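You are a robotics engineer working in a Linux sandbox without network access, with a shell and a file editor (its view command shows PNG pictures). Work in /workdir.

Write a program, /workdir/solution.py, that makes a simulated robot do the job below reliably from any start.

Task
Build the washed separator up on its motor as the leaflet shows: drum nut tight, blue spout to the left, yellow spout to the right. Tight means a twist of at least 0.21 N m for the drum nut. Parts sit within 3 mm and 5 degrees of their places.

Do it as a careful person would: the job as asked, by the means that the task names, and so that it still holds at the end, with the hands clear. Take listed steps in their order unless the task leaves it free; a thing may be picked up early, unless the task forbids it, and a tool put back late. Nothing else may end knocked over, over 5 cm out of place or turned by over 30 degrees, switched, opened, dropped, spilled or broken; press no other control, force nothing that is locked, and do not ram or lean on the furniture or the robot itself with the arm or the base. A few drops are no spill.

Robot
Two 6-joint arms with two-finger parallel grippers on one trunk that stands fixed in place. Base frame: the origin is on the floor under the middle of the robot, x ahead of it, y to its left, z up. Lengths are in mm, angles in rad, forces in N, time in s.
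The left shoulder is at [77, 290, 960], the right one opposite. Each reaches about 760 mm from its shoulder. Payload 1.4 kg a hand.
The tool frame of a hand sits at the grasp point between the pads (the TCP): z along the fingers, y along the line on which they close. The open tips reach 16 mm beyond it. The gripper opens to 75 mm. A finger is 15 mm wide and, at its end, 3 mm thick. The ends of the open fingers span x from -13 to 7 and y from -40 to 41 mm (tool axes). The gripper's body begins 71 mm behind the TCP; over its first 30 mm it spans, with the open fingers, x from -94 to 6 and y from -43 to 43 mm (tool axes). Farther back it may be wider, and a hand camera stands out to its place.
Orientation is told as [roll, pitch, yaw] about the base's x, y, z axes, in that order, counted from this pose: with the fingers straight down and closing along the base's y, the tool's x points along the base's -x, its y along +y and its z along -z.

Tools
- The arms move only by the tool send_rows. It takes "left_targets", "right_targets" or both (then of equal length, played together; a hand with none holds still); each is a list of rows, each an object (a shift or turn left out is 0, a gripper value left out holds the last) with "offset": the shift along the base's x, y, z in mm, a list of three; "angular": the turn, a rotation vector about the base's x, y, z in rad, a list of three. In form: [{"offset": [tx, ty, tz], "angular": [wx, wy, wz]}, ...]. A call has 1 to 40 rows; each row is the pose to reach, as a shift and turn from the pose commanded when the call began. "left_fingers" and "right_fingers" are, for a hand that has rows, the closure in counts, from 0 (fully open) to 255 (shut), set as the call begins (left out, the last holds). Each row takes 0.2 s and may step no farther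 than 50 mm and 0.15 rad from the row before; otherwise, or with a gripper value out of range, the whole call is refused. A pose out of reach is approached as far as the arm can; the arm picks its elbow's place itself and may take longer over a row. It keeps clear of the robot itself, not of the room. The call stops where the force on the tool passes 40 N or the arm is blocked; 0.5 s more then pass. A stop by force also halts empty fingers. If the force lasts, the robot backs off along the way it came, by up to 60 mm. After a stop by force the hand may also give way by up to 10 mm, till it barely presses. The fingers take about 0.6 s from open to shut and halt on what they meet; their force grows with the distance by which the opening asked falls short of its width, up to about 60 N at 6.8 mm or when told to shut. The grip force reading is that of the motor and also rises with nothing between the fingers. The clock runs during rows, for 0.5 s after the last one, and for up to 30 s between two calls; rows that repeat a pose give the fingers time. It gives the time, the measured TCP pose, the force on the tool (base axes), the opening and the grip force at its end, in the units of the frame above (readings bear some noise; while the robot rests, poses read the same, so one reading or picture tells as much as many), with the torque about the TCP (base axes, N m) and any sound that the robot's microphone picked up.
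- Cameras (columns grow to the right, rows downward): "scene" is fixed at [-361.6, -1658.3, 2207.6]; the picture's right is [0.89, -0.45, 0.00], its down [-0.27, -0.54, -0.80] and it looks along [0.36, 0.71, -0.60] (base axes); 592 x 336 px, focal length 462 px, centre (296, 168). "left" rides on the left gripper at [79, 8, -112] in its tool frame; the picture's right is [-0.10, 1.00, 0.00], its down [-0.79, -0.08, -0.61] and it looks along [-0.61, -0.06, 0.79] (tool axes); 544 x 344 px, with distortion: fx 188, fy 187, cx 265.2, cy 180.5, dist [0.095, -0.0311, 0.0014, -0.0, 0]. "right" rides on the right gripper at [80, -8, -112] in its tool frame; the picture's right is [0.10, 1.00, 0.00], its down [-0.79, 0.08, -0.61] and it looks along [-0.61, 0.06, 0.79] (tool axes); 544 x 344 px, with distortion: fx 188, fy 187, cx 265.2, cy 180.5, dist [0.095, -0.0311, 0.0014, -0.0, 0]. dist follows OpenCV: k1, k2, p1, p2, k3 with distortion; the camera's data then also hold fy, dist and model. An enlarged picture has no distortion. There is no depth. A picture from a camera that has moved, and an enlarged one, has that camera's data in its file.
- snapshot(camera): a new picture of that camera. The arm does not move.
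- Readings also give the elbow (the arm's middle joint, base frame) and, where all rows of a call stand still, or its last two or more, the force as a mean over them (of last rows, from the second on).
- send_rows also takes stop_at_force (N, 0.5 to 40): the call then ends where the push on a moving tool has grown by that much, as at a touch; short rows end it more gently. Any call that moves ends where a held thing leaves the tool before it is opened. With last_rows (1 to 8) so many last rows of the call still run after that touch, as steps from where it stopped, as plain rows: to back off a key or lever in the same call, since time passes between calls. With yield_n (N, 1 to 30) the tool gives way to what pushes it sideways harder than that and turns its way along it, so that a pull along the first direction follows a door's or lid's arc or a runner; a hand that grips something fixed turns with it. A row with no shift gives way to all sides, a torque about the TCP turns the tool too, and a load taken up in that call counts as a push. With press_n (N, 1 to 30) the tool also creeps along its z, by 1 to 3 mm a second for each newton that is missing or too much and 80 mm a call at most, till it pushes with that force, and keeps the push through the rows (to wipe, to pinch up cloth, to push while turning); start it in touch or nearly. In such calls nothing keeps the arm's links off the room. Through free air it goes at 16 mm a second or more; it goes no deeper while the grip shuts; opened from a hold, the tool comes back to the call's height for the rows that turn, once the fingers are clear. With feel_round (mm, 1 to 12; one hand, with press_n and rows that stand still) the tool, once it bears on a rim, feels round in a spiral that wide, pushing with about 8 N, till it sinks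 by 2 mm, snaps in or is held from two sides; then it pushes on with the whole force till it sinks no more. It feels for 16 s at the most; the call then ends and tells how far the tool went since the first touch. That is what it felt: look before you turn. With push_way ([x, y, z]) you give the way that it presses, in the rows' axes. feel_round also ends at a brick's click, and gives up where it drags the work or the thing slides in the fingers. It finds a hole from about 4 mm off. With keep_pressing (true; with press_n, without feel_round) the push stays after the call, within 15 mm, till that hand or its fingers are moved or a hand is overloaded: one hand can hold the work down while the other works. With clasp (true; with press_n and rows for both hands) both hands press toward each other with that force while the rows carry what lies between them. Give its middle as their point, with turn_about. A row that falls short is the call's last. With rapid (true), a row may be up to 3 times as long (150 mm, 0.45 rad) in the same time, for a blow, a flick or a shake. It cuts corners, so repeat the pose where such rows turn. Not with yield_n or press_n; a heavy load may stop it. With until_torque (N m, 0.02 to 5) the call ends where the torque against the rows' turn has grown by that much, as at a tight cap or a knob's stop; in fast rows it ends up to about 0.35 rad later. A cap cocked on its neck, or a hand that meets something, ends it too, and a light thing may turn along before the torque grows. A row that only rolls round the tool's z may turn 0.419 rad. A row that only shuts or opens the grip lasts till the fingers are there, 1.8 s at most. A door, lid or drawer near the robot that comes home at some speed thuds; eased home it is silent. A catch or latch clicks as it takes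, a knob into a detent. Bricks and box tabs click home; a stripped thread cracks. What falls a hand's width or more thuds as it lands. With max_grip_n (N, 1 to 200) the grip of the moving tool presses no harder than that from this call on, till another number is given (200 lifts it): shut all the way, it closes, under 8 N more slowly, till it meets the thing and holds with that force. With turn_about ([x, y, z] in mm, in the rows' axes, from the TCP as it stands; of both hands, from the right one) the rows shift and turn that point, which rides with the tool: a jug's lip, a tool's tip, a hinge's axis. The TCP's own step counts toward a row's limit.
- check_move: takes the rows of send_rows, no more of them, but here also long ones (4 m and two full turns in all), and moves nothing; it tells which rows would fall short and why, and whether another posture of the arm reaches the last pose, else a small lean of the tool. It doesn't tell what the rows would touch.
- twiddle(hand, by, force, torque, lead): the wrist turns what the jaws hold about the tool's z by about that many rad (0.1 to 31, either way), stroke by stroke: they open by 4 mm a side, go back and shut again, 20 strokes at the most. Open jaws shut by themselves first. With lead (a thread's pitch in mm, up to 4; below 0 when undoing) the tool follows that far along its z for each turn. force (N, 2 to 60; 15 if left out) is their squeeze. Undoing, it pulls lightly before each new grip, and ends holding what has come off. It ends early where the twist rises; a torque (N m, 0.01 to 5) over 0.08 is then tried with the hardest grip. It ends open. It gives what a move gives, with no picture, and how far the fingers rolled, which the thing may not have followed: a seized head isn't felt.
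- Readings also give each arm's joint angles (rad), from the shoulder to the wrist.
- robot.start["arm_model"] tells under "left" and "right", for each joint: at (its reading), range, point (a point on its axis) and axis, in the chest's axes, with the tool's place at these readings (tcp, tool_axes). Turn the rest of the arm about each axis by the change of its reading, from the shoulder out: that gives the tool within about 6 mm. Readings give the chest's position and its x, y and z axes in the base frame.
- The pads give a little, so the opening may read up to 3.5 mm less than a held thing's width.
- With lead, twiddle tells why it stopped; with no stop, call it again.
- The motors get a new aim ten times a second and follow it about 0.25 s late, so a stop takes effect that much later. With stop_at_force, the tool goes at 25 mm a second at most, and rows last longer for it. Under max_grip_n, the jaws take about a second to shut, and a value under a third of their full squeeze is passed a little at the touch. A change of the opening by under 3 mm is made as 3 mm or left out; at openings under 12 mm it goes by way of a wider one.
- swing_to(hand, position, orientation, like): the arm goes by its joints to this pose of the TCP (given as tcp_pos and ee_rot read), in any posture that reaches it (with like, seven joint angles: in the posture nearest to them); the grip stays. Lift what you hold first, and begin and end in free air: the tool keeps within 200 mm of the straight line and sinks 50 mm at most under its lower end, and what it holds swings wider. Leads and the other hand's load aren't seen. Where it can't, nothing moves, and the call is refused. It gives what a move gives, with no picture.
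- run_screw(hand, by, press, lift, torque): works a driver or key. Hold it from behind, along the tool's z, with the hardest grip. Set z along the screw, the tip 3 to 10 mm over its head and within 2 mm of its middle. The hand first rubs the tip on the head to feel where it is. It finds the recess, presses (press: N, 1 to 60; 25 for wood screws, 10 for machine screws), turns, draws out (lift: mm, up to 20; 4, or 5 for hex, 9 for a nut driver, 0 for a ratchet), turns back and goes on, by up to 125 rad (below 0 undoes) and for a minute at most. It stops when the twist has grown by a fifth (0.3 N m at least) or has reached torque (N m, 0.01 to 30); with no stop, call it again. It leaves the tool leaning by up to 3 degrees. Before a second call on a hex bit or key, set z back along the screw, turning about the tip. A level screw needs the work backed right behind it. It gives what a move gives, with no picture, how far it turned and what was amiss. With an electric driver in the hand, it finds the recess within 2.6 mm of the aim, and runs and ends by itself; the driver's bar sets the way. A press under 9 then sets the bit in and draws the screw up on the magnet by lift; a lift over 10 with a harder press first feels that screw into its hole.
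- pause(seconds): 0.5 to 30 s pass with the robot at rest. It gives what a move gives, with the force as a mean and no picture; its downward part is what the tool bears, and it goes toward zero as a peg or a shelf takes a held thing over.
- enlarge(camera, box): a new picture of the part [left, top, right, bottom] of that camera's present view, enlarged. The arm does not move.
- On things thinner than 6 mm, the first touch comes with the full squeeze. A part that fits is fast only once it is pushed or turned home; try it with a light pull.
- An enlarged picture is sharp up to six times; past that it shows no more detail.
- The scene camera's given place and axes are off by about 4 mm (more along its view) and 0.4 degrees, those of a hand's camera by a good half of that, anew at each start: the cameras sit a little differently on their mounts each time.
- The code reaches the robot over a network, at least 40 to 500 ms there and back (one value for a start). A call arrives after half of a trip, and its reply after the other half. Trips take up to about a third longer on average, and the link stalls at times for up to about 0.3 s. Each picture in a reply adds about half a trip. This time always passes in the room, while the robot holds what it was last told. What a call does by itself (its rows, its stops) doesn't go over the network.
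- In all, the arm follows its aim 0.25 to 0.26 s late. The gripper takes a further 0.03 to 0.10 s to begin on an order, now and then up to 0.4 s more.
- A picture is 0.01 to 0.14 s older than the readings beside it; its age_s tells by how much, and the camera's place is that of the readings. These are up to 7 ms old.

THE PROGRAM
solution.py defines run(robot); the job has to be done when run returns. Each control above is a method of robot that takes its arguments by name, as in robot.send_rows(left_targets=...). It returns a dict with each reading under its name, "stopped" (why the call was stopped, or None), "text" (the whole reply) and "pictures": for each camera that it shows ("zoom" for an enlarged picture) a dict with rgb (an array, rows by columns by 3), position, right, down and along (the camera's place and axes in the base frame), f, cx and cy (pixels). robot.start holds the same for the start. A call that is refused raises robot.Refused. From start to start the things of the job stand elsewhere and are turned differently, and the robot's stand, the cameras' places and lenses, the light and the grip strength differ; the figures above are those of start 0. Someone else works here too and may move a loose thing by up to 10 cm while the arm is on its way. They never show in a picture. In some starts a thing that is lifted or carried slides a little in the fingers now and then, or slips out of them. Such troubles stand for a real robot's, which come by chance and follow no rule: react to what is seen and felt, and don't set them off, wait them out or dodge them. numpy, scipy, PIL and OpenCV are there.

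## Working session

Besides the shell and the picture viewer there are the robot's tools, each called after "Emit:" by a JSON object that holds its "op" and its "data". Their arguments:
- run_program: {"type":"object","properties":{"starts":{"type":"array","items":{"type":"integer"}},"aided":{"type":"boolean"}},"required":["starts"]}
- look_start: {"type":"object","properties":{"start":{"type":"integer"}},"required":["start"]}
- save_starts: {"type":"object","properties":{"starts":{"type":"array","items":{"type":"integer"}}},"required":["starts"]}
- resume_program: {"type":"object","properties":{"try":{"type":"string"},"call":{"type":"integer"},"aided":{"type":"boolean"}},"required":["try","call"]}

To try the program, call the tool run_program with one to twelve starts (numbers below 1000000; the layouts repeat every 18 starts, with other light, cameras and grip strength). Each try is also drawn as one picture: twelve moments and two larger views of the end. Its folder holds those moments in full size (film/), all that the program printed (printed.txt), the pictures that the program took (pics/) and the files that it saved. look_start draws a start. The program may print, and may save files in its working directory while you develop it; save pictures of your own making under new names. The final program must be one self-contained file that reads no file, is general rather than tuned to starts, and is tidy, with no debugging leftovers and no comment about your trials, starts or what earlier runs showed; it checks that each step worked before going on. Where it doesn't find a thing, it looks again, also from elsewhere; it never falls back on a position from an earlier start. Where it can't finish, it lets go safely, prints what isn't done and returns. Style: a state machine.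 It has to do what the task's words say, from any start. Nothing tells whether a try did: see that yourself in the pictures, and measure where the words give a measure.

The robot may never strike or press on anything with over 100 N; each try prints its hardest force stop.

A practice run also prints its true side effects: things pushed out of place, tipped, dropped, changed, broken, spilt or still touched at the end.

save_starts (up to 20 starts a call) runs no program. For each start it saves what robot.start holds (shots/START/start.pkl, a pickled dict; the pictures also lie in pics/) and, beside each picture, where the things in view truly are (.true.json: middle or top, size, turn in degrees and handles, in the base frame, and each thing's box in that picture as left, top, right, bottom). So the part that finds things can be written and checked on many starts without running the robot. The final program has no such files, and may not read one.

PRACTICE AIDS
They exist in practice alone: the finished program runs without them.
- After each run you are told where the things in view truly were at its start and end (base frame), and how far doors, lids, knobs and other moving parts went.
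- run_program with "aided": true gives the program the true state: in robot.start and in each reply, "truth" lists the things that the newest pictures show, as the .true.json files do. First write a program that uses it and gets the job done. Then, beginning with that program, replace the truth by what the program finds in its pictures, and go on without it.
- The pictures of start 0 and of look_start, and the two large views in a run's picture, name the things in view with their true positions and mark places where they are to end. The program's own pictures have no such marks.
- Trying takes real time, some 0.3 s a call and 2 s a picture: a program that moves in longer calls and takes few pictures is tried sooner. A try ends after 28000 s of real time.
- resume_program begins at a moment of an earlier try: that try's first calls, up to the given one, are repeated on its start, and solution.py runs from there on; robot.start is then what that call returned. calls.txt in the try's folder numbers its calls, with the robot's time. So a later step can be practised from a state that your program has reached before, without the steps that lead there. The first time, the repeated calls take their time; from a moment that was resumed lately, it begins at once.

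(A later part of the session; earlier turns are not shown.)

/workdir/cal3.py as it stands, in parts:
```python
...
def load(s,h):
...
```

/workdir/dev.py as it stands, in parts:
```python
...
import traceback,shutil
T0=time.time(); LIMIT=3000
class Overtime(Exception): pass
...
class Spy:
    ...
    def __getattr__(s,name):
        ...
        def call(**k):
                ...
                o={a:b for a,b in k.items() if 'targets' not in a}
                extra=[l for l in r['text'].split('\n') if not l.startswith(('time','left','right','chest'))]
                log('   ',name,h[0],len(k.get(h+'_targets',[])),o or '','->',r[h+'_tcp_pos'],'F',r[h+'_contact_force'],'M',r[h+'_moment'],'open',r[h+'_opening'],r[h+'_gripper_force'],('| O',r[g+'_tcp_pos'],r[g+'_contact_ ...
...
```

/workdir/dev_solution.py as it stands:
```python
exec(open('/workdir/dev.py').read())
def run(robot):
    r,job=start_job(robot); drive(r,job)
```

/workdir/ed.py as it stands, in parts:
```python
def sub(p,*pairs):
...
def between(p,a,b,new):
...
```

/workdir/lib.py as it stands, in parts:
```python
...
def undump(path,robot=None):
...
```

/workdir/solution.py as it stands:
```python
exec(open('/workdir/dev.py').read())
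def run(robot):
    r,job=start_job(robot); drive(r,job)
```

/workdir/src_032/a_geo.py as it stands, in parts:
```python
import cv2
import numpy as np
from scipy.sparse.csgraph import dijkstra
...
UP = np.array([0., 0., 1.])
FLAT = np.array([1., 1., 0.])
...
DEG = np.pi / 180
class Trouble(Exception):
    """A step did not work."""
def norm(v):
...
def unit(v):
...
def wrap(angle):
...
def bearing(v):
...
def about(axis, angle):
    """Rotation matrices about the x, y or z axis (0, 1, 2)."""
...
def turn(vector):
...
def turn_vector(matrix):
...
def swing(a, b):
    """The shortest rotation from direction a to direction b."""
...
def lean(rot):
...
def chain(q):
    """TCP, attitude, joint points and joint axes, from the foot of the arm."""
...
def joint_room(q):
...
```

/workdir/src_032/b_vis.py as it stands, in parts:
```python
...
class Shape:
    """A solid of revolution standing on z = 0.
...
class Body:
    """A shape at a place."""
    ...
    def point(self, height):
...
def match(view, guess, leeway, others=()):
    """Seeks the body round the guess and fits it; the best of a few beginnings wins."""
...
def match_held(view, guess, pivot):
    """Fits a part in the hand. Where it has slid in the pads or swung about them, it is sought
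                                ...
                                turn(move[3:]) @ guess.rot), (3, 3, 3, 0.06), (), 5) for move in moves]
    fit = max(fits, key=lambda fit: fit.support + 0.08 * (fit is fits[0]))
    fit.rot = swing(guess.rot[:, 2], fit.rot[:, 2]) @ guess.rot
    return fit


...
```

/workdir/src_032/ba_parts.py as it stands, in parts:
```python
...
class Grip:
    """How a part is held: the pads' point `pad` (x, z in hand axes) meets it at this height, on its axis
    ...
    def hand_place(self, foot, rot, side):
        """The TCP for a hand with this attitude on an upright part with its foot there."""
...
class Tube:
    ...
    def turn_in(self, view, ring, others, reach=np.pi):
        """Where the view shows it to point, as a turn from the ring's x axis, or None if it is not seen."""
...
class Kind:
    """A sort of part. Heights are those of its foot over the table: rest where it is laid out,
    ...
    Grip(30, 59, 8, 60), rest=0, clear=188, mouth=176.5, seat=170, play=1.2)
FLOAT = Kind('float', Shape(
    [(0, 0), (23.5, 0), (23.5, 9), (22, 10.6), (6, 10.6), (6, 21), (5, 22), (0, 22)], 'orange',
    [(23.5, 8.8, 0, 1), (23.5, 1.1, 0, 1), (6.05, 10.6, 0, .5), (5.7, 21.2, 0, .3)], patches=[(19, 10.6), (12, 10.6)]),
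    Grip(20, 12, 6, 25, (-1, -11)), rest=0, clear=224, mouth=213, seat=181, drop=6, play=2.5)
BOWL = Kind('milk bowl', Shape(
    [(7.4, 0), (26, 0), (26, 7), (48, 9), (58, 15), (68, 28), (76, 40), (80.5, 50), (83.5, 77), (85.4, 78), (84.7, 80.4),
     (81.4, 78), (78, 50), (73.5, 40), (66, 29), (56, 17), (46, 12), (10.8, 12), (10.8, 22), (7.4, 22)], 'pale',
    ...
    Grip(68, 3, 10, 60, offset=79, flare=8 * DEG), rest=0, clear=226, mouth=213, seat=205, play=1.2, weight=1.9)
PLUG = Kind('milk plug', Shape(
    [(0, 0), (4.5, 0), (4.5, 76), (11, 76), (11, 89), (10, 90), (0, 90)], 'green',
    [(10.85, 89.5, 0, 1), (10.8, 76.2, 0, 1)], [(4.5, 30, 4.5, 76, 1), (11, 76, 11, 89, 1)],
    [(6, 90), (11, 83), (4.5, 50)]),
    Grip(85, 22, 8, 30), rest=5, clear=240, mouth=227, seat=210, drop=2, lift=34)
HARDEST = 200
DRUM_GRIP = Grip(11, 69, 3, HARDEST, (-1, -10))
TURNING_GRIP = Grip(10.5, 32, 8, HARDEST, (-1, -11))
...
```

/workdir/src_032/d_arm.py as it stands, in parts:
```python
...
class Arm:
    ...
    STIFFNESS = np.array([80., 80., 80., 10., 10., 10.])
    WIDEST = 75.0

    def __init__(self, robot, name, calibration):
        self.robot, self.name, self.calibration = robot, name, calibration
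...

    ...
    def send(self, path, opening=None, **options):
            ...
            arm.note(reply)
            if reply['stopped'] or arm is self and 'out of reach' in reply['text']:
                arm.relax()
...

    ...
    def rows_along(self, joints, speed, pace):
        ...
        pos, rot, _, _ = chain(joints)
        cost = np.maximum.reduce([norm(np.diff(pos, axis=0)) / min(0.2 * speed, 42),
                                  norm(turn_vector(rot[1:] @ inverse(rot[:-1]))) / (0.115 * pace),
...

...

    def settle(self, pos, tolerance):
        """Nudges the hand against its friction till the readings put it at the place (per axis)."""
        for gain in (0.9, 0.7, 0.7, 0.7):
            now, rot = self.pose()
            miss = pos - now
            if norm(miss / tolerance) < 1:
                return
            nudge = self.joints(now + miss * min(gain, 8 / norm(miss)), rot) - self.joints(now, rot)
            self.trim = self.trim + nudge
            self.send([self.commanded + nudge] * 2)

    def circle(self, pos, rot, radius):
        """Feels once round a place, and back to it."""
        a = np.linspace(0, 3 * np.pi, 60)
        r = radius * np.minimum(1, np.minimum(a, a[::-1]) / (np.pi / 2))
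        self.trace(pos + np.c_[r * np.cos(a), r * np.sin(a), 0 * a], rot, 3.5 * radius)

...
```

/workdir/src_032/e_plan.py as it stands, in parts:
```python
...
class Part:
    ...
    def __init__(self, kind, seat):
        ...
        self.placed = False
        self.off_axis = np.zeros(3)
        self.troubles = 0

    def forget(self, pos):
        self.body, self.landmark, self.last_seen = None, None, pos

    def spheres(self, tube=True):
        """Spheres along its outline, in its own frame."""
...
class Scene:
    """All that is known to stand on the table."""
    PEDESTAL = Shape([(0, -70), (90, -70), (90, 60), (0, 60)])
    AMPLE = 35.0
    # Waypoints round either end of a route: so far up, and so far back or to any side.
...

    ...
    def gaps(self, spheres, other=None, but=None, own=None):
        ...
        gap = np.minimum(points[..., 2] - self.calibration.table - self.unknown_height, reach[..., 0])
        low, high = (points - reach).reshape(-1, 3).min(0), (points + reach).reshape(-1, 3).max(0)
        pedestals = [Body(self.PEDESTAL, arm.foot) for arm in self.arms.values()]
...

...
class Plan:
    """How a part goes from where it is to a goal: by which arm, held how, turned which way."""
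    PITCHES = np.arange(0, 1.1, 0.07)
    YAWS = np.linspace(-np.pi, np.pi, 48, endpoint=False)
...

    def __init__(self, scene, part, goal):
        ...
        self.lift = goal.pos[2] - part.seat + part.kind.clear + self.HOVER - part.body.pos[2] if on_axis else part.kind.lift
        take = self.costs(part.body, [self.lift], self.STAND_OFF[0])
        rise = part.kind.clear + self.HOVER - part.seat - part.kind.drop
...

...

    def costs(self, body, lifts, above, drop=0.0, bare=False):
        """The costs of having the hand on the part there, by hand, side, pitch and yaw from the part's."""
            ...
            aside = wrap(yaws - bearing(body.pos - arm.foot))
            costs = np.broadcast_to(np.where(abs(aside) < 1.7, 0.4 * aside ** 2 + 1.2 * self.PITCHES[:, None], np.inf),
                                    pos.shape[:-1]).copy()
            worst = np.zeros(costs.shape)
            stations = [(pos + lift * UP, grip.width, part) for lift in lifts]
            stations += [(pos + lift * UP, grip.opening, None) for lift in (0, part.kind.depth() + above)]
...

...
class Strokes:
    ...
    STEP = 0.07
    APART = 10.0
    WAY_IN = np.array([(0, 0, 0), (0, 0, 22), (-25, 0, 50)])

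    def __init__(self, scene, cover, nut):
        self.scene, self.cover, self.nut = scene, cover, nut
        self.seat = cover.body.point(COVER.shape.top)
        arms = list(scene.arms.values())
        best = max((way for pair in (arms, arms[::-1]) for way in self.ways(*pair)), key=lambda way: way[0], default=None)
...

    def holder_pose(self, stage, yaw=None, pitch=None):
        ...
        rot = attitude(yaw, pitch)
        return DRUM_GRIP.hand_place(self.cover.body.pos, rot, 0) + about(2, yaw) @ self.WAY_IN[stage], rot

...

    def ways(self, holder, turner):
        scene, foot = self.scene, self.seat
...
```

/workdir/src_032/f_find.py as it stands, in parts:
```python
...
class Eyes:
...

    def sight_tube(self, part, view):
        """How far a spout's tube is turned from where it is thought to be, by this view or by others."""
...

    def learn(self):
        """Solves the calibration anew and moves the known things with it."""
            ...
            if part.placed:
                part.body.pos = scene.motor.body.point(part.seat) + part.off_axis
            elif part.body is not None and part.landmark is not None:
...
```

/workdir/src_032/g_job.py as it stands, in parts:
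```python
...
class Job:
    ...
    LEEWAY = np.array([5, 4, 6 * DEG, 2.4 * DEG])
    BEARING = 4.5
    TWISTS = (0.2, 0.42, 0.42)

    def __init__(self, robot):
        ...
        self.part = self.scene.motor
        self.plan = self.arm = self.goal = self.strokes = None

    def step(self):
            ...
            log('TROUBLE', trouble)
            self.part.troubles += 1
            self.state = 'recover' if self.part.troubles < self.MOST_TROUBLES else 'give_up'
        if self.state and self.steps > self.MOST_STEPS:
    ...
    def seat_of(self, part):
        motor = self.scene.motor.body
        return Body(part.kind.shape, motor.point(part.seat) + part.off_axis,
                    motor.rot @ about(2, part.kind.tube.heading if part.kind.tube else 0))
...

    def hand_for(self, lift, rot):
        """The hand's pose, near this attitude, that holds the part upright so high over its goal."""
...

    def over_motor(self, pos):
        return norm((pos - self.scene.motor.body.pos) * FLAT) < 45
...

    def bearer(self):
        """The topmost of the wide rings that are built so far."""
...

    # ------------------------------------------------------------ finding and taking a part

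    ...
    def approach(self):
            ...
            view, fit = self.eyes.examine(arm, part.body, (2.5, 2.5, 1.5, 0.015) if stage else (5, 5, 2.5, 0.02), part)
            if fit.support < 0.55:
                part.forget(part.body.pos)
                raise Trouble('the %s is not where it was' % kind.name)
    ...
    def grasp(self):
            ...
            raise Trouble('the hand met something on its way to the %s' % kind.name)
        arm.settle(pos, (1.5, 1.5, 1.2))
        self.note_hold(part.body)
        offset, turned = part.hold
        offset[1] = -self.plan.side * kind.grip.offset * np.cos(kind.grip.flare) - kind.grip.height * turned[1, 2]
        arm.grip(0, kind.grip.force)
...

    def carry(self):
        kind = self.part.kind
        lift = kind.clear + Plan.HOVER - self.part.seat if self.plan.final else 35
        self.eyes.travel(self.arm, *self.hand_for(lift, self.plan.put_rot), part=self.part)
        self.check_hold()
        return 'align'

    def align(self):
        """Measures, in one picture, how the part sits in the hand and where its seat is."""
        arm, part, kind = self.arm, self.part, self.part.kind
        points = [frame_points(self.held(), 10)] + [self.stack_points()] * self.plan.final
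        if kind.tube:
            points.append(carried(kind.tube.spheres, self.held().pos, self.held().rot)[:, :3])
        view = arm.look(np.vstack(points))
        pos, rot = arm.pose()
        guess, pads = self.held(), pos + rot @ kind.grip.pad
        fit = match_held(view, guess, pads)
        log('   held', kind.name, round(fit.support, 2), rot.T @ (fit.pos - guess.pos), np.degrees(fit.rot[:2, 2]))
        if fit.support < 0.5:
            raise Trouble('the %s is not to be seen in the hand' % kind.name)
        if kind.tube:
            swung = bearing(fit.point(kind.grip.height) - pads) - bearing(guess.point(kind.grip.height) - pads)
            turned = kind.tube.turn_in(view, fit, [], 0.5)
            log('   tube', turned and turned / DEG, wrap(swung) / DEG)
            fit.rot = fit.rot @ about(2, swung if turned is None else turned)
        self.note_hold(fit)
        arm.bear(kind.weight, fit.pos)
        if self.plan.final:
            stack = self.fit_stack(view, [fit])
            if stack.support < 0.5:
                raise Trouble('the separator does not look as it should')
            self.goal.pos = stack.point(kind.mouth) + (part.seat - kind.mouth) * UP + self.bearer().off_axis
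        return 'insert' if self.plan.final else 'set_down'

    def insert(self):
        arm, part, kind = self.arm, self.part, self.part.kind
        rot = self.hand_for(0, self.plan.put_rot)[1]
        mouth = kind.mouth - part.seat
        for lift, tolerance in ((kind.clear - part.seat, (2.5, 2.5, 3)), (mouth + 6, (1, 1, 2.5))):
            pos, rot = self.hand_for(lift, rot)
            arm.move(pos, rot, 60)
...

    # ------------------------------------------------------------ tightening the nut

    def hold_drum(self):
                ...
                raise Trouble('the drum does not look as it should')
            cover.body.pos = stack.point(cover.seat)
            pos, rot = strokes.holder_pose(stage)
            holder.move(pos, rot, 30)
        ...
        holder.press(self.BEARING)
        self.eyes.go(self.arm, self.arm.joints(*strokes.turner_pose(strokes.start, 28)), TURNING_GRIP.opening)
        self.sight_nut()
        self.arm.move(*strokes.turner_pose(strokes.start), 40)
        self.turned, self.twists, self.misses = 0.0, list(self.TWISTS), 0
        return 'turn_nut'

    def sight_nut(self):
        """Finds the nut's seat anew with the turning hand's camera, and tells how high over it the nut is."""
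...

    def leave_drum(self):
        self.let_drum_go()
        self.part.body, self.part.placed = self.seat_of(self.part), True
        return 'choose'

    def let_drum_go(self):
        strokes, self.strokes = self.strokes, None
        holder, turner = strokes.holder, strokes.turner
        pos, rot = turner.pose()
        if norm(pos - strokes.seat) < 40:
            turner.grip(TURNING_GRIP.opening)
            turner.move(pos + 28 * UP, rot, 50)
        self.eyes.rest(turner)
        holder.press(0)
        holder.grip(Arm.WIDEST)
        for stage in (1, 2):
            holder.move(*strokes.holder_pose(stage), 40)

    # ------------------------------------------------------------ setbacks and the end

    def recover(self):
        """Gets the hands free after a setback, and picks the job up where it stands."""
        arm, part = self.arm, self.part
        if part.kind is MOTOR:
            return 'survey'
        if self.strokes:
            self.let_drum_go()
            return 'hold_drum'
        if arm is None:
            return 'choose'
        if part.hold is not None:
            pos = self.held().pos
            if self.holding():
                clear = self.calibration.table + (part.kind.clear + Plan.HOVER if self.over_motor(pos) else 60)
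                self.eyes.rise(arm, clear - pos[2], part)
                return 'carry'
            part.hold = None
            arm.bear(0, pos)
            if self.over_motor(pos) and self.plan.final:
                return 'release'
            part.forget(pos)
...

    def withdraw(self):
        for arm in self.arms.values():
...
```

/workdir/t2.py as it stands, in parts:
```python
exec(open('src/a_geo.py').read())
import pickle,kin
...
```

```bash
cd /workdir; cat > /tmp/e1.py <<'EOF'
exec(open('/workdir/ed.py').read())
# ---- arm
between('d_arm.py','    def settle(self','    def circle(','''    def settle(self, pos, tolerance):
        """Nudges the hand against its friction till the readings put it at the place (per axis).
        The joints move as little as they can, and one that has to turn back gets its lead the other way."""
        for gain in (0.9, 0.7, 0.7, 0.7, 0.7):
            miss = pos - self.pose()[0]
            if norm(miss / tolerance) < 1:
                return
            tcp, _, points, axes = chain(self.posture.q)
            levers = np.cross(axes, tcp - np.array(points))
            nudge = np.linalg.lstsq(np.vstack([levers.T, 80 * np.transpose(axes), 25 * np.eye(6)]),
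                                    np.r_[miss * min(gain, 8 / norm(miss)), np.zeros(9)], rcond=None)[0]
            turned = np.where(abs(nudge) * norm(levers) > 0.6, np.sign(nudge) * self.FRICTION_LAG - self.lead, 0)
            self.lead, self.trim = self.lead + turned, self.trim + nudge - 0.45 * turned
            self.send([self.commanded + nudge + 0.55 * turned] * 2)

''')
sub('d_arm.py','min(0.2 * speed, 42)','min(0.2 * speed, 37)',
"""            if reply['stopped'] or arm is self and 'out of reach' in reply['text']:""",
"""            if reply['stopped'] or arm is self and any(words in reply['text'] for words in self.FELL_SHORT):""",
"""    WIDEST = 75.0
""","""    WIDEST = 75.0
    FELL_SHORT = ('out of reach', "the robot's body")
""")
# ---- vision
sub('b_vis.py',"""    fit = max(fits, key=lambda fit: fit.support + 0.08 * (fit is fits[0]))
""","""    sight = unit(guess.pos - view.eye)
    fit = max(fits, key=lambda fit: fit.support + 0.08 * (fit is fits[0]) - 0.025 * abs((fit.pos - fits[0].pos) @ sight))
""")
# ---- shapes
between('ba_parts.py',"FLOAT = Kind(","BOWL = Kind(","""FLOAT = Kind('float', Shape(
    [(0, 0), (20.9, 0), (23.4, 2.7), (23.4, 7.6), (20.9, 10.1), (5.7, 10.1), (5.7, 20), (4.4, 21.3), (0, 21.3)], 'orange',
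    [(20.93, 7.63, 0, 1, 2.67), (20.93, 2.67, 0, 1, 2.67), (5.87, 10.3, 0, .5), (4.37, 20, 0, 1, 1.5)],
    [(23.6, 2.67, 23.6, 7.63, 1), (5.87, 10.3, 5.87, 20, 1)], [(19, 10.3), (12, 10.3)]),
    Grip(20, 12, 6, 25, (-1, -11)), rest=0, clear=224, mouth=213, seat=181, drop=6, play=2.5)
""")
between('ba_parts.py',"PLUG = Kind(","HARDEST =","""PLUG = Kind('milk plug', Shape(
    [(0, 0), (4, 0), (5.8, 2), (5.8, 19.5), (4.3, 23.5), (4.3, 75.9), (9.8, 75.9), (10.8, 76.9), (10.8, 88.7), (9.8, 89.7),
     (0, 89.7)], 'green',
    [(9.8, 88.7, 0, 1, 1.2), (9.8, 76.9, 0, 1, 1.2), (4, 2, 0, .5, 2)],
    [(4.5, 25.5, 4.5, 75.7, 1), (11, 76.9, 11, 88.7, 1), (6, 3, 6, 19.5, 1)], [(6, 89.9), (11, 83), (4.5, 50)]),
    Grip(85, 22, 8, 30), rest=5, clear=240, mouth=227, seat=210, drop=2, lift=34)
""")
# ---- plan
sub('e_plan.py',"""        self.off_axis = np.zeros(3)
        self.troubles = 0

    def forget(self, pos):
        self.body, self.landmark, self.last_seen = None, None, pos
""","""        self.troubles = 0
        self.shunned = []

    def forget(self, pos):
        self.body, self.landmark, self.last_seen, self.shunned = None, None, pos, []
""",
"""    PEDESTAL = Shape([(0, -70), (90, -70), (90, 60), (0, 60)])
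""","""    PEDESTAL = Shape([(0, -100), (90, -100), (90, 60), (0, 60)])
    PLATE_DROP, PLATE_HALF = 130.0, np.array([112., 425., 30.])
""",
"""        low, high = (points - reach)""","""        plate = np.mean([arm.foot for arm in self.arms.values()], 0) - self.PLATE_DROP * UP
        gap = np.minimum(gap, norm(np.maximum(abs(points - plate) - self.PLATE_HALF, 0)))
        low, high = (points - reach)""",
"PITCHES = np.arange(0, 1.1, 0.07)","PITCHES = np.arange(-0.28, 1.1, 0.07)",
"take = self.costs(part.body, [self.lift], self.STAND_OFF[0])","take = self.costs(part.body, [self.lift], self.STAND_OFF[0], shunned=part.shunned)",
"def costs(self, body, lifts, above, drop=0.0, bare=False):","def costs(self, body, lifts, above, drop=0.0, bare=False, shunned=()):",
"""            costs = np.broadcast_to(np.where(abs(aside) < 1.7, 0.4 * aside ** 2 + 1.2 * self.PITCHES[:, None], np.inf),
                                    pos.shape[:-1]).copy()
            worst = np.zeros(costs.shape)
""","""            worst = np.zeros(pos.shape[:-1])
            costs = worst + np.where(abs(aside) < 1.7, 0.4 * aside ** 2 + 1.2 * abs(self.PITCHES[:, None]), np.inf)
            for failed in [failed for by, failed in shunned if by is arm]:
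                costs += 3 * np.maximum(0, 1 - norm(norm(rot - failed)) / 0.8)
""")
sub('f_find.py',"scene.motor.body.point(part.seat) + part.off_axis","scene.motor.body.point(part.seat)")
s=open('/workdir/dev.py').read()
s=s.replace("if not l.startswith(('time','left','right','chest'))]","if not l.startswith(('time','left_','right_','chest'))]")
open('/workdir/dev.py','w').write(s)
EOF
python3 /tmp/e1.py && python3 - <<'EOF'
import pickle
d=pickle.load(open('/workdir/shots/0/start.pkl','rb')); print(d['text'][:1500])
EOF
```

```text
time: 0.0
left_tcp_pos: [305.5, 133.2, 992.4]
left_ee_rot: [-0.005, 0.003, 0.0]
left_contact_force: [0.0, 0.1, -0.8]
left_moment: [0.04, 0.0, -0.01]
left_opening: 74.9
left_gripper_force: 0.0
left_joint angles: [0.52, 0.237, 0.0, 1.51, 1.395, 1.564, 0.518]
left_elbow: [130.9, 259.1, 1216.8]
right_tcp_pos: [273.9, -445.2, 988.7]
right_ee_rot: [-0.014, -0.002, -0.002]
right_contact_force: [-0.4, -0.1, 0.2]
right_moment: [-0.03, 0.0, -0.01]
right_opening: 74.9
right_gripper_force: 0.0
right_joint angles: [-0.506, 0.082, 0.0, 1.705, 1.346, 1.581, -0.504]
right_elbow: [96.0, -320.0, 1223.0]
chest position: [0.0, -0.0, 959.9]
chest axes: [[1.0, 0.0, 0.0], [0.0, 1.0, 0.0], [0.0, 0.0, 1.0]]
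```

```bash
cd /workdir; cat > /tmp/e2.py <<'EOF'
exec(open('/workdir/ed.py').read())
# ---- strokes
sub('e_plan.py',"        self.seat = cover.body.point(COVER.shape.top)\n","        self.drum, self.seat = cover.body.pos, cover.body.point(COVER.shape.top)\n",
"DRUM_GRIP.hand_place(self.cover.body.pos, rot, 0)","DRUM_GRIP.hand_place(self.drum, rot, 0)",
"    def ways(self, holder, turner):",'''    def looking_yaw(self, lift):
        """The first yaw of the arc at which the turning hand's camera looks well past the holding hand."""
        yaws = np.linspace(self.start, self.end, 12)
        pos, rot = self.turner_pose(yaws, lift)
        eyes = pos + rot @ self.scene.calibration.mount(self.turner.name)[0]
        sight = np.linspace(eyes, self.seat, 12)[:9].reshape(-1, 3)
        holder = arm_spheres(self.holder, self.holder.posture.q, DRUM_GRIP.width)
        gaps = (cdist(sight, holder[:, :3]) - holder[:, 3]).min(1).reshape(-1, len(yaws)).min(0)
        return yaws[np.minimum(gaps, 20).argmax()]

    def ways(self, holder, turner):''')
# ---- eyes
between('f_find.py','    def sight_tube(','    def learn(','''    def vantages(self, point, distance, above):
        """Brings one camera after the other to look at the point from several sides, and yields its arm."""
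        arms = sorted(self.arms.values(), key=lambda arm: norm(point - arm.foot))
        for arm, yaw in [(arm, yaw) for yaws in ((0, 0.5), (-0.5,)) for arm in arms for yaw in yaws]:
            try:
                self.face(arm, point, distance, yaw, 0.15, above)
            except Trouble:
                continue
            yield arm

    def sight_tube(self, part, view):
        """How far a spout's tube is turned from where it is thought to be, by this view or by others."""
        body, tube, others = part.body, part.kind.tube, self.scene.bodies(part)
        turned = tube.turn_in(view, body, others, 0.5)
        if turned is not None:
            return turned
        for arm in self.vantages(body.pos + body.rot @ [70, 0, 15], 260, 0.3):
            view, fit = self.examine(arm, body, (2.5, 2.5, 2.5, 0.02), part)
            turned = tube.turn_in(view, Body(fit.shape, fit.pos, body.rot), others, 0.5)
            if turned is not None:
                return turned
        raise Trouble('the tube of the %s is not to be seen' % part.kind.name)

''')
sub('a_geo.py','import cv2\n','import itertools\n\nimport cv2\n')
# ---- job
sub('g_job.py',"""    BEARING = 4.5
""","""    CENTRED = 2.7
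    STUCK = 4.5
    # Where a part that stands on the rim is tried next: along and across the hand.
    PECKS = np.array([(0, 0, 0), (-2.7, 0, 0), (2.7, 0, 0), (-1.3, 2.3, 0), (1.3, -2.3, 0), (-1.3, -2.3, 0), (1.3, 2.3, 0),
                      (-5.4, 0, 0), (5.4, 0, 0)])
    BEARING = 4.5
""",
"        self.plan = self.arm = self.goal = self.strokes = None\n","        self.plan = self.arm = self.goal = self.strokes = self.failed = None\n",
"            self.part.troubles += 1\n","            self.failed = self.state\n            self.part.troubles += 1\n",
"motor.point(part.seat) + part.off_axis,","motor.point(part.seat),")
between('g_job.py','    def hand_for(','    def over_motor(','''    def hand_for(self, lift, rot=None):
        """The hand's pose that holds the part so high over its goal."""
        rot = self.plan.put_rot if rot is None else rot
        return self.goal.pos + lift * UP - rot @ self.part.hold[0], rot

    def hover_height(self):
        return self.part.kind.clear + Plan.HOVER - self.part.seat if self.plan.final else 35.0

    def aim_hand(self, aside=0.0):
        """Turns the planned attitude till the part, as it sits in the hand, is as upright at its goal
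        as joints and room allow. Returns by how much."""
        arm, kind, turned, before = self.arm, self.part.kind, self.part.hold[1], self.plan.put_rot
        yaws, shares = (a.ravel() for a in np.meshgrid(np.linspace(-0.6, 0.6, 13), np.linspace(0, 1, 5)))
        righting = turn_vector(swing(before @ turned[:, 2], UP))
        rot = about(2, yaws) @ turn(np.outer(shares, righting)) @ before
        if kind.tube:
            rot = about(2, bearing(self.goal.rot[:, 0]) - bearing(rot @ turned[:, 0])) @ rot
        costs = 100 * (1 - shares) * norm(righting) + 2 * abs(yaws - aside)
        for lift in (kind.drop * self.plan.final, self.hover_height()):
            q = arm.joints(*self.hand_for(lift, rot))
            room, gap = joint_room(q), self.scene.gaps(arm_spheres(arm, q, arm.opening)[:, 2 * TIP_SPHERES:]).min(1)
            costs += 100 * (room < 0.01) + 2 * np.maximum(0, 1 - room / 0.1) ** 2 + 0.1 * np.maximum(0, 4 - gap) ** 2
        self.plan.put_rot = rot[costs.argmin()]
        return norm(turn_vector(self.plan.put_rot @ before.T))

''')
between('g_job.py','    def bearer(','    # ------------------------------------------------------------ finding and taking','''    def rings(self):
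        """The motor and the wide rings that are built on it so far."""
        return [self.scene.motor] + [part for part in self.scene.parts if part.placed and part.kind.shape.radius > 50]

    def stack_points(self):
        return frame_points(self.rings()[-1].body, 6)[:24]

    def on_axis(self, stack, height):
        """The part's place on the fitted stack. So that the rings' play does not add up, it is drawn
        toward the motor's own axis."""
        point = stack.point(height)
        toward = (self.scene.motor.body.pos - point) * FLAT / 2
        return point + unit(toward) * min(norm(toward), self.part.kind.play, 0.6 * (len(self.rings()) - 1))

    def picture_of(self, arm, body):
        """An enlarged picture of the part, and of the separator if it is to go there."""
        points = [frame_points(body, 10)] + [self.stack_points()] * self.plan.final
        if self.part.kind.tube:
            points.append(carried(self.part.kind.tube.spheres, body.pos, body.rot)[:, :3])
        return arm.look(np.vstack(points))

''')
sub('g_job.py',"""            if fit.support < 0.55:
                part.forget""","""            if fit.count < 25:
                continue
            if fit.support < 0.55:
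                part.forget""",
"""        arm.settle(pos, (1.5, 1.5, 1.2))
        self.note_hold""","""        arm.settle(pos, (1.5, 1.5, 1.2))
        if norm(arm.pose()[0] - pos) > 5:
            raise Trouble('the hand does not get to the %s' % kind.name)
        self.note_hold""")
between('g_job.py','    def carry(','    # ------------------------------------------------------------ tightening','''    def carry(self):
        self.aim_hand()
        self.eyes.travel(self.arm, *self.hand_for(self.hover_height()), part=self.part)
        self.check_hold()
        return 'align'

    def align(self):
        """Measures, in one picture, how the part sits in the hand and where its seat is."""
        arm, part, kind = self.arm, self.part, self.part.kind
        view = self.picture_of(arm, self.held())
        pos, rot = arm.pose()
        guess, pads = self.held(), pos + rot @ kind.grip.pad
        fit = match_held(view, guess, pads)
        log('   held', kind.name, round(fit.support, 2), rot.T @ (fit.pos - guess.pos), np.degrees(fit.rot[:2, 2]))
        if fit.support < 0.5:
            raise Trouble('the %s is not to be seen in the hand' % kind.name)
        if kind.tube:
            swung = bearing(fit.point(kind.grip.height) - pads) - bearing(guess.point(kind.grip.height) - pads)
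            turned = kind.tube.turn_in(view, fit, [], 0.5)
            log('   tube', turned and turned / DEG, wrap(swung) / DEG)
            fit.rot = fit.rot @ about(2, swung if turned is None else turned)
        self.note_hold(fit)
        arm.bear(kind.weight, fit.pos)
        if self.plan.final:
            stack = self.fit_stack(view, [fit])
            if stack.support < 0.5:
                raise Trouble('the separator does not look as it should')
            self.goal.pos = self.on_axis(stack, kind.mouth) + (part.seat - kind.mouth) * UP
            log('   axis', stack.point(kind.mouth) - self.scene.motor.body.point(kind.mouth))
        if self.aim_hand() > 0.18:
            return 'carry'
        return 'insert' if self.plan.final else 'set_down'

    def hover(self, lift, tolerance):
        pos, rot = self.hand_for(lift)
        self.arm.move(pos, rot, 60)
        self.arm.settle(pos, tolerance)
        self.check_hold()
        log('   at mouth' if tolerance[0] == 1 else '   hover', self.arm.pose()[0] - pos)

    def lower(self, lift, feel=0.0):
        """Lowers the part to this height over its goal, or feels round for the way there. Tells whether it is there."""
        pos, rot = self.hand_for(lift)
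        if feel:
            self.arm.circle(pos, rot, feel)
        else:
            self.arm.move(pos, rot, 30)
        self.check_hold()
        log('   felt' if feel else '   inserted', lift, self.arm.pose()[0] - pos)
        return self.arm.pose()[0][2] - pos[2] < self.STUCK

    def insert(self):
        """Enters the part; where it stands on the rim, it is lifted and tried a little to one side."""
        kind, aim = self.part.kind, self.goal.pos
        mouth = kind.mouth - self.part.seat
        self.hover(kind.clear - self.part.seat, (2.5, 2.5, 3))
        for shift in self.PECKS @ about(2, np.pi / 2 - bearing(self.plan.put_rot[:, 1])):
            self.goal.pos = aim + shift
            self.hover(mouth + 6, (1, 1, 2.5))
            if self.lower(max(mouth - 8, kind.drop - 2)):
                return 'seat'
        raise Trouble('the %s does not go in' % kind.name)

    def seat(self):
        """Takes the entered part down to where it is let go, and one with play to the middle of that."""
        kind = self.part.kind
        if not any(self.lower(kind.drop - 2, feel) for feel in (0, 3, 5.5, 8, 10)):
            raise Trouble('the %s does not go home' % kind.name)
        if kind.play and norm((self.held().pos - self.goal.pos) * FLAT) > 0.8:
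            self.hover(kind.drop + 2, (0.7, 0.7, 2.5))
            self.lower(kind.drop - 1)
        return 'release'

    def set_down(self):
        self.arm.move(*self.hand_for(8), 60)
        self.arm.move(*self.hand_for(-4), 20)
        return 'release'

    def release(self):
        arm, part, kind = self.arm, self.part, self.part.kind
        arm.grip(kind.grip.opening)
        part.hold = None
        part.body = Body(kind.shape, self.goal.pos + (kind is NUT and self.plan.final) * NUT.drop * UP, self.goal.rot)
        arm.bear(0, part.body.pos)
        pos, rot = arm.pose()
        arm.move(pos + self.plan.retreat() * UP, rot, 60)
        return 'check'

    def inspect(self):
        """A picture of the part that was put down and the fit to it: from where the hand is, or else from above."""
        part, kind = self.part, self.part.kind
        leeway, wanted = (2, 2, 2.5, 0.03), 0.45
        for arm in itertools.chain([self.arm], self.eyes.vantages(part.body.point(kind.shape.top), 200, 0.55)):
            view = self.picture_of(arm, part.body)
            fit = match(view, part.body, leeway, self.scene.bodies(part))
            if fit.support > wanted and fit.count > 30:
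                return view, fit
            leeway, wanted = (4, 4, 4, 0.06), 0.6
        part.forget(part.body.pos)
        raise Trouble('the %s is not in its place' % kind.name)

    def check(self):
        """Sees whether the part sits where it should; if not, it is taken again from where it is."""
        part, kind = self.part, self.part.kind
        view, fit = self.inspect()
        miss = fit.pos - self.on_axis(self.fit_stack(view, [fit]), part.seat) if self.plan.final else None
        part.body = Body(kind.shape, fit.pos, part.body.rot)
        turned = self.eyes.sight_tube(part, view) if kind.tube else 0.0
        part.body.rot = part.body.rot @ about(2, turned)
        if not self.plan.final:
            part.height, part.landmark = 0, self.calibration.new_landmark(fit.pos)
            return 'choose'
        log('   sits', kind.name, miss, round(lean(fit.rot) / DEG, 1), round(turned / DEG, 1), round(fit.support, 2), round(fit.count))
        if kind is NUT:
            if miss[2] < NUT.drop - 3:
                return 'hold_drum'
            miss[2] -= NUT.drop
        faults = np.abs([norm(miss * FLAT), miss[2], lean(fit.rot), turned]) / self.LEEWAY
        if max(*faults, bool(kind.play) * norm(miss * FLAT) / self.CENTRED) > 1 + 0.2 * part.troubles:
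            raise Trouble('the %s does not sit right' % kind.name)
        if kind is NUT:
            return 'hold_drum'
        part.body, part.placed = self.seat_of(part), True
        return 'choose'

''')
sub('g_job.py',"            cover.body.pos = stack.point(cover.seat)\n","            strokes.drum = stack.point(cover.seat)\n",
"""        self.eyes.go(self.arm, self.arm.joints(*strokes.turner_pose(strokes.start, 28)), TURNING_GRIP.opening)
        self.sight_nut()
        self.arm.move(*strokes.turner_pose(strokes.start), 40)
""","""        yaw = strokes.looking_yaw(Strokes.OVER)
        self.eyes.go(self.arm, self.arm.joints(*strokes.turner_pose(yaw, Strokes.OVER)), TURNING_GRIP.opening)
        self.sight_nut()
        self.swing_turner(yaw, strokes.start, Strokes.OVER)
        self.arm.move(*strokes.turner_pose(strokes.start), 40)
""")
sub('e_plan.py',"    APART = 10.0\n","    APART = 10.0\n    OVER = 28.0\n")
between('g_job.py','    def sight_nut(','    def leave_drum(','''    def swing_turner(self, first, last, lift=0.0, pace=1.12, **options):
        return self.arm.trace(*self.strokes.turner_pose(np.linspace(first, last, 50), lift), 200, pace=pace, **options)

    def sight_nut(self):
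        """Finds the nut and its seat anew with the turning hand's camera, as far as they show."""
        nut, strokes = self.part, self.strokes
        view = self.picture_of(self.arm, nut.body)
        fit, stack = match(view, nut.body, (2.5, 2.5, 4, 0.03)), self.fit_stack(view, [nut.body], 2)
        log('   nut', fit.pos - stack.point(nut.seat), [(t['name'], t['yaw'], t['foot_top_z'][0], t['tilt']) for t in self.robot.truth or [] if t['name'] in ('drum base', 'drum cover', 'drum nut')])
        if fit.support > 0.5:
            if stack.support > 0.45:
                strokes.seat = stack.point(nut.seat)
            nut.body.pos, strokes.seat[:2] = fit.pos, fit.pos[:2]

    def turn_nut(self):
        """One stroke. The twists are asked for in turn, and each counts when the stroke ends on it."""
        arm, strokes, nut = self.arm, self.strokes, self.part.body
        running = len(self.twists) == len(self.TWISTS)
        arm.settle(strokes.turner_pose(strokes.start)[0], (3, 3, 1.5))
        arm.grip(0, TURNING_GRIP.force)
        on_nut, stopped = -3.5 < arm.opening - TURNING_GRIP.width < -0.4, None
        if on_nut:
            stopped = self.swing_turner(strokes.start, strokes.end, -0.5, 1.12 if running else 0.6, until_torque=self.twists[0])
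            on_nut = -3.5 < arm.opening - TURNING_GRIP.width < -0.4
        too_low = arm.opening > TURNING_GRIP.width - 1
        arm.grip(TURNING_GRIP.opening)
        strokes.holder.press(self.BEARING)
        yaw = strokes.start - wrap(strokes.start - bearing(arm.pose()[1][:, 1]) + np.pi / 2)
        self.turned += strokes.start - yaw
        nut.pos[2] = max(nut.pos[2] - (strokes.start - yaw) / (2 * np.pi) * THREAD_LEAD, strokes.seat[2])
        resisted = on_nut and 'torque' in (stopped or '')
        if resisted and running:
            self.swing_turner(yaw, strokes.looking_yaw(0))
            yaw = strokes.looking_yaw(0)
            self.sight_nut()
        self.swing_turner(yaw, strokes.start)
        if not on_nut:
            self.misses += 1
            strokes.seat[2] += 1.5 if too_low else -1.5
        elif resisted and running and nut.pos[2] - strokes.seat[2] > 3.5:
            self.misses += 1
        elif resisted:
            self.twists.pop(0)
        elif not running:
            self.twists = [0.8 * twist for twist in self.twists]
        if not self.twists:
            return 'leave_drum'
        if self.misses > 5 or self.turned > 2 * np.pi * 15 / THREAD_LEAD or self.twists[-1] < 0.24:
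            raise Trouble('the drum nut does not get tight')
        return 'turn_nut'

''')
between('g_job.py','    def leave_drum(','    def withdraw(','''    def leave_drum(self):
        self.part.body, self.part.placed = self.seat_of(self.part), True
        self.let_drum_go()
        return 'choose'

    def let_drum_go(self):
        strokes = self.strokes
        holder, turner = strokes.holder, strokes.turner
        pos, rot = turner.pose()
        if norm(pos - strokes.seat) < 35:
            turner.grip(TURNING_GRIP.opening)
            turner.move(pos + Strokes.OVER * UP, rot, 50)
        holder.press(0)
        holder.grip(Arm.WIDEST)
        self.eyes.rest(turner)
        for stage in (1, 2):
            holder.move(*strokes.holder_pose(stage), 40)
        self.strokes = None

    # ------------------------------------------------------------ setbacks and the end

    def recover(self):
        """Gets the hands free after a setback, and picks the job up where it stands."""
        arm, part = self.arm, self.part
        if part.kind is MOTOR:
            return 'survey'
        if self.strokes or self.failed == 'hold_drum':
            if self.strokes:
                self.let_drum_go()
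            return 'choose' if part.placed else 'check'
        if arm is None:
            return 'choose'
        if part.hold is not None:
            if self.holding():
                return self.try_again()
            pos, part.hold = self.held().pos, None
            arm.bear(0, pos)
            if self.over_motor(pos) and self.plan.final and self.failed != 'grasp':
                return 'release'
            part.forget(pos)
        if arm.opening < part.kind.grip.opening - 3:
            arm.grip(part.kind.grip.opening)
        if self.failed in ('approach', 'grasp'):
            part.shunned.append((arm, self.plan.take_rot))
        self.eyes.rise(arm, part.kind.depth() + 20)
        return 'choose'

    def try_again(self):
        """Lifts the held part clear. It is offered again from another side, or put down to be gripped anew."""
        part = self.part
        self.lift_clear()
        if part.troubles % 3 != 2 or part.kind in (DISC, RING, PLUG) or not self.divert():
            self.aim_hand(0.3 * (-1) ** part.troubles)
        return 'carry'

    def lift_clear(self):
        pos = self.held().pos
        clear = self.part.kind.clear + Plan.HOVER if self.over_motor(pos) else 60
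        self.eyes.rise(self.arm, self.calibration.table + clear - pos[2], self.part)

    def divert(self):
        """Makes a free spot of the table the goal of the part in the hand, if one is in reach."""
        arm, part, kept = self.arm, self.part, self.goal
        pos, rot = arm.pose()
        rot = swing(self.held().rot[:, 2], UP) @ rot
        for aside, spot in itertools.product((0, 0.5, -0.5, 1, -1), self.scene.free_spots(part)):
            there = about(2, bearing(spot - arm.foot) - bearing(pos - arm.foot) + aside) @ rot
            self.goal = Body(part.kind.shape, spot, about(2, bearing(there @ part.hold[1][:, 0])))
            path = np.array([arm.joints(*self.hand_for(lift, there)) for lift in (35, 12)])
            if joint_room(path).min() > 0.08 and self.scene.clearances(arm, path, part.kind.grip.opening, part).min() > 8:
                self.plan.put_rot, self.plan.final = there, False
                return True
        self.goal = kept
        return False

    def put_away(self):
        """Stands the part that is in the hand on a free spot of the table, or else on what is under it."""
        self.lift_clear()
        if self.divert():
            self.carry()
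        pos, rot = self.arm.pose()
        self.arm.move(pos - (self.held().pos[2] - self.calibration.table + 4) * UP, rot, 25, stop_at_force=8)

    def give_up(self):
        """Lets go safely and tells what is left."""
        steps = []
        if self.strokes:
            steps = [self.let_drum_go]
        elif self.part.hold is not None:
            steps = [self.put_away, lambda: self.arm.grip(self.part.kind.grip.opening),
                     lambda: self.eyes.rise(self.arm, self.part.kind.depth() + 20)]
        for step in steps + [self.withdraw]:
            try:
                step()
            except (Trouble, self.robot.Refused) as trouble:
                print('Trouble while letting go: %s' % trouble)
        left = [part.kind.name for part in self.scene.parts if not part.placed]
        print('Not done: %s.' % (', '.join(left) or 'the last check'))
        return None

''')
sub('ba_parts.py',"rest=5, clear=240, mouth=227, seat=210, drop=2, lift=34)","rest=5, clear=240, mouth=227, seat=210, drop=2, lift=34, play=1.2)")
EOF
python3 /tmp/e2.py && python3 -c "exec(open('lib.py').read())" && grep -h "sits cone" runs/030_start*/log.txt | cut -c1-100 | head -40; cat p1.py
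```

```text
[131 173s]    sits cone disc [ 0.47 -0.03  1.41] 0.1 0.0 0.93 208
[163 229s]    sits cone disc [-0.14 -0.61  1.5 ] 0.0 0.0 0.95 202
[224 351s]    sits cone disc [-0.35 -0.03  1.03] 0.0 0.0 0.93 207
[246 387s]    sits cone disc [-0.24  0.29  1.4 ] 0.0 0.0 0.97 195
[269 427s]    sits cone disc [-0.07  0.1   1.05] 0.1 0.0 0.91 203
[288 456s]    sits cone disc [-0.39 -1.04  0.81] 0.2 0.0 0.88 206
[137 174s]    sits cone disc [-0.84 -0.33  1.62] 0.2 0.0 0.93 184
[156 204s]    sits cone disc [-0.21 -0.67  1.11] 0.2 0.0 0.95 212
[177 234s]    sits cone disc [ 0.39 -0.24  1.39] 0.1 0.0 0.94 188
[200 270s]    sits cone disc [-0.01 -0.75  1.68] 0.2 0.0 0.91 153
[222 305s]    sits cone disc [ 0.27 -0.01  1.64] 0.1 0.0 0.91 175
[247 342s]    sits cone disc [ 0.71 -0.02  1.  ] 0.2 0.0 0.93 173
[151 236s]    sits cone disc [-0.72 -0.8   2.25] 0.1 0.0 0.87 157
[177 281s]    sits cone disc [-0.25  0.36  1.23] 0.2 0.0 0.95 209
[251 438s]    sits cone disc [-0.01  0.44  1.16] 0.1 0.0 0.89 207
[304 546s]    sits cone disc [-0.41  0.28  1.13] 0.3 0.0 0.89 194
[329 590s]    sits cone disc [-0.16 -0.17  1.43] 0.2 0.0 0.81 187
[350 629s]    sits cone disc [0.18 0.09 0.66] 0.2 0.0 0.88 197
[153 217s]    sits cone disc [-0.52  0.57  3.07] 4.6 0.0 0.99 178
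[176 254s]    sits cone disc [0.42 1.3  2.64] 3.6 0.0 0.88 216
[212 321s]    sits cone disc [0.31 0.1  1.16] 0.3 0.0 0.91 216
[234 360s]    sits cone disc [ 0.63 -0.72  1.37] 0.1 0.0 0.93 187
[253 395s]    sits cone disc [0.32 0.12 1.51] 0.1 0.0 0.89 153
[280 436s]    sits cone disc [-0.43 -0.3   0.79] 0.1 0.0 0.89 205
[134 184s]    sits cone disc [0.11 0.03 1.86] 0.1 0.0 0.96 140
[152 212s]    sits cone disc [-0.28 -0.39  1.78] 0.1 0.0 0.96 170
[172 243s]    sits cone disc [ 0.54 -0.48  1.61] 0.0 0.0 0.95 169
[190 272s]    sits cone disc [ 0.19 -0.12  1.14] 0.1 0.0 0.89 207
[206 298s]    sits cone disc [ 0.21 -0.97  1.18] 0.2 0.0 0.92 160
[222 323s]    sits cone disc [-0.59 -0.57  1.22] 0.1 0.0 0.98 145
exec(open('/workdir/lib.py').read())
for d in sys.argv[1:]:
    e=undump(f'runs/{d}/s/survey.pkl'); sc=e.scene; m=sc.motor.body; print(d,m.pos)
    for a in sc.arms.values(): a.posture=Posture(a.joints(*e.post_pose(a,e.REST))); a.commanded=a.posture.q
    todo=list(sc.parts)
    for p in todo:
        t=time.time()
        for k in range(3):
            goal=Body(p.kind.shape,m.pos+p.seat*UP,m.rot@about(2,p.kind.tube or 0))
            try: pl=Plan(sc,p,goal)
            except Trouble as x: print('  ',p.kind.name,x); p.body=goal; break
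            f=lambda r:(round(bearing(r[:,1])/DEG-90),round(lean(r)/DEG))
            print('  ',p.kind.name,p.body.pos[:2].round(),pl.arm.name[0],pl.side,f(pl.take_rot),f(pl.put_rot),'cost %.1f'%pl.cost,'' if pl.final else f'VIA {pl.goal.pos}','%.1fs'%(time.time()-t))
            p.body=pl.goal
            if pl.final: break
```

```bash
cd /workdir; cat > p1.py <<'EOF'
exec(open('/workdir/lib.py').read())
for d in sys.argv[1:]:
    f=sorted(glob.glob(f'runs/{d}/s/*_choose_*.pkl')+glob.glob(f'runs/{d}/s/survey.pkl'))[0]
    e=undump(f); e=getattr(e,'eyes',e); sc=e.scene; m=sc.motor.body; print(d,m.pos)
    for p,q in zip(sc.parts,Scene(None,None).parts):
        p.seat=q.seat
        for k,v in q.__dict__.items(): p.__dict__.setdefault(k,v)
    for a in sc.arms.values(): a.posture=Posture(a.joints(*e.post_pose(a,e.REST))); a.commanded=a.posture.q
    out=[]
    for p in sc.parts:
        if p.body is None: out.append(p.kind.name+' NONE'); continue
        t=time.time()
        for k in range(3):
            goal=Body(p.kind.shape,m.pos+p.seat*UP,m.rot@about(2,p.kind.tube.heading if p.kind.tube else 0))
            try: pl=Plan(sc,p,goal)
            except Trouble as x: out.append(p.kind.name+str(x)); p.body=goal; break
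            f=lambda r:round(np.arctan2(-(about(2,np.pi/2-bearing(r[:,1]))@r)[0,2],r[2,2])/DEG)
            out.append(f'{p.kind.name.split()[-1]} {pl.arm.name[0]}{f(pl.take_rot)} {pl.cost:.1f}'+('' if pl.final else ' VIA'))
            p.body=pl.goal
            if pl.final: break
    print('   '+', '.join(out))
EOF
ls runs/*/s/survey.pkl | tr '\n' ' '; time python3 p1.py 030_start5 030_start8 030_start0
```

```text
runs/009_start4/s/survey.pkl runs/009_start7/s/survey.pkl runs/010_start0/s/survey.pkl runs/010_start4/s/survey.pkl runs/010_start5/s/survey.pkl runs/010_start7/s/survey.pkl 030_start5 [444.42 198.93 728.74]
   base l8 0.3, ring r48 2.6, disc l20 0.9, disc l32 1.3, disc l28 1.2, disc l44 2.0, disc l8 0.3, disc l16 0.7, disc l44 1.9, cover l8 2.4, nut l8 1.2, spout l12 0.8, spout l20 1.8, chamber l12 0.6, float l16 0.7, bowl l24 1.2, plug l32 1.4
030_start8 [546.8  150.41 728.01]
   base l24 1.0, ring r48 2.6, disc l36 1.6, disc l48 2.8, disc l48 2.1, disc r48 2.6, disc l24 1.0, disc l32 1.4, disc r52 2.2, cover l28 1.2, nut l24 1.6, spout l24 1.1, spout l44 3.2, chamber l28 1.2, float l48 2.5, bowl l32 1.5, plug l40 1.8
030_start0 [544.97 100.25 728.16]
   base l24 1.0, ring r44 2.6, disc r44 2.1, disc r44 2.1, disc r44 2.1, disc l36 1.5, disc r44 2.2, disc r44 2.1, disc r48 2.0, cover l28 1.3, nut l24 1.2, spout l28 1.3, spout l44 2.1 VIA, spout l24 1.2, chamber l28 1.3, float r48 3.7, bowl l32 1.5, plug l44 1.8
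real	0m13.213s
user	0m12.125s
sys	0m0.156s
```

```bash
cd /workdir; sed -i 's/LIMIT=3000/LIMIT=5400/' dev.py; cp dev_solution.py solution.py; nohup sh -c 'for i in $(seq 1 200); do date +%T; top -b -n 2 -d 5 | awk "/^top/{n++} n==2" | head -22; free -m | head -2; sleep 40; done' > /tmp/top.log 2>&1 &
```

```text
(no output)
```

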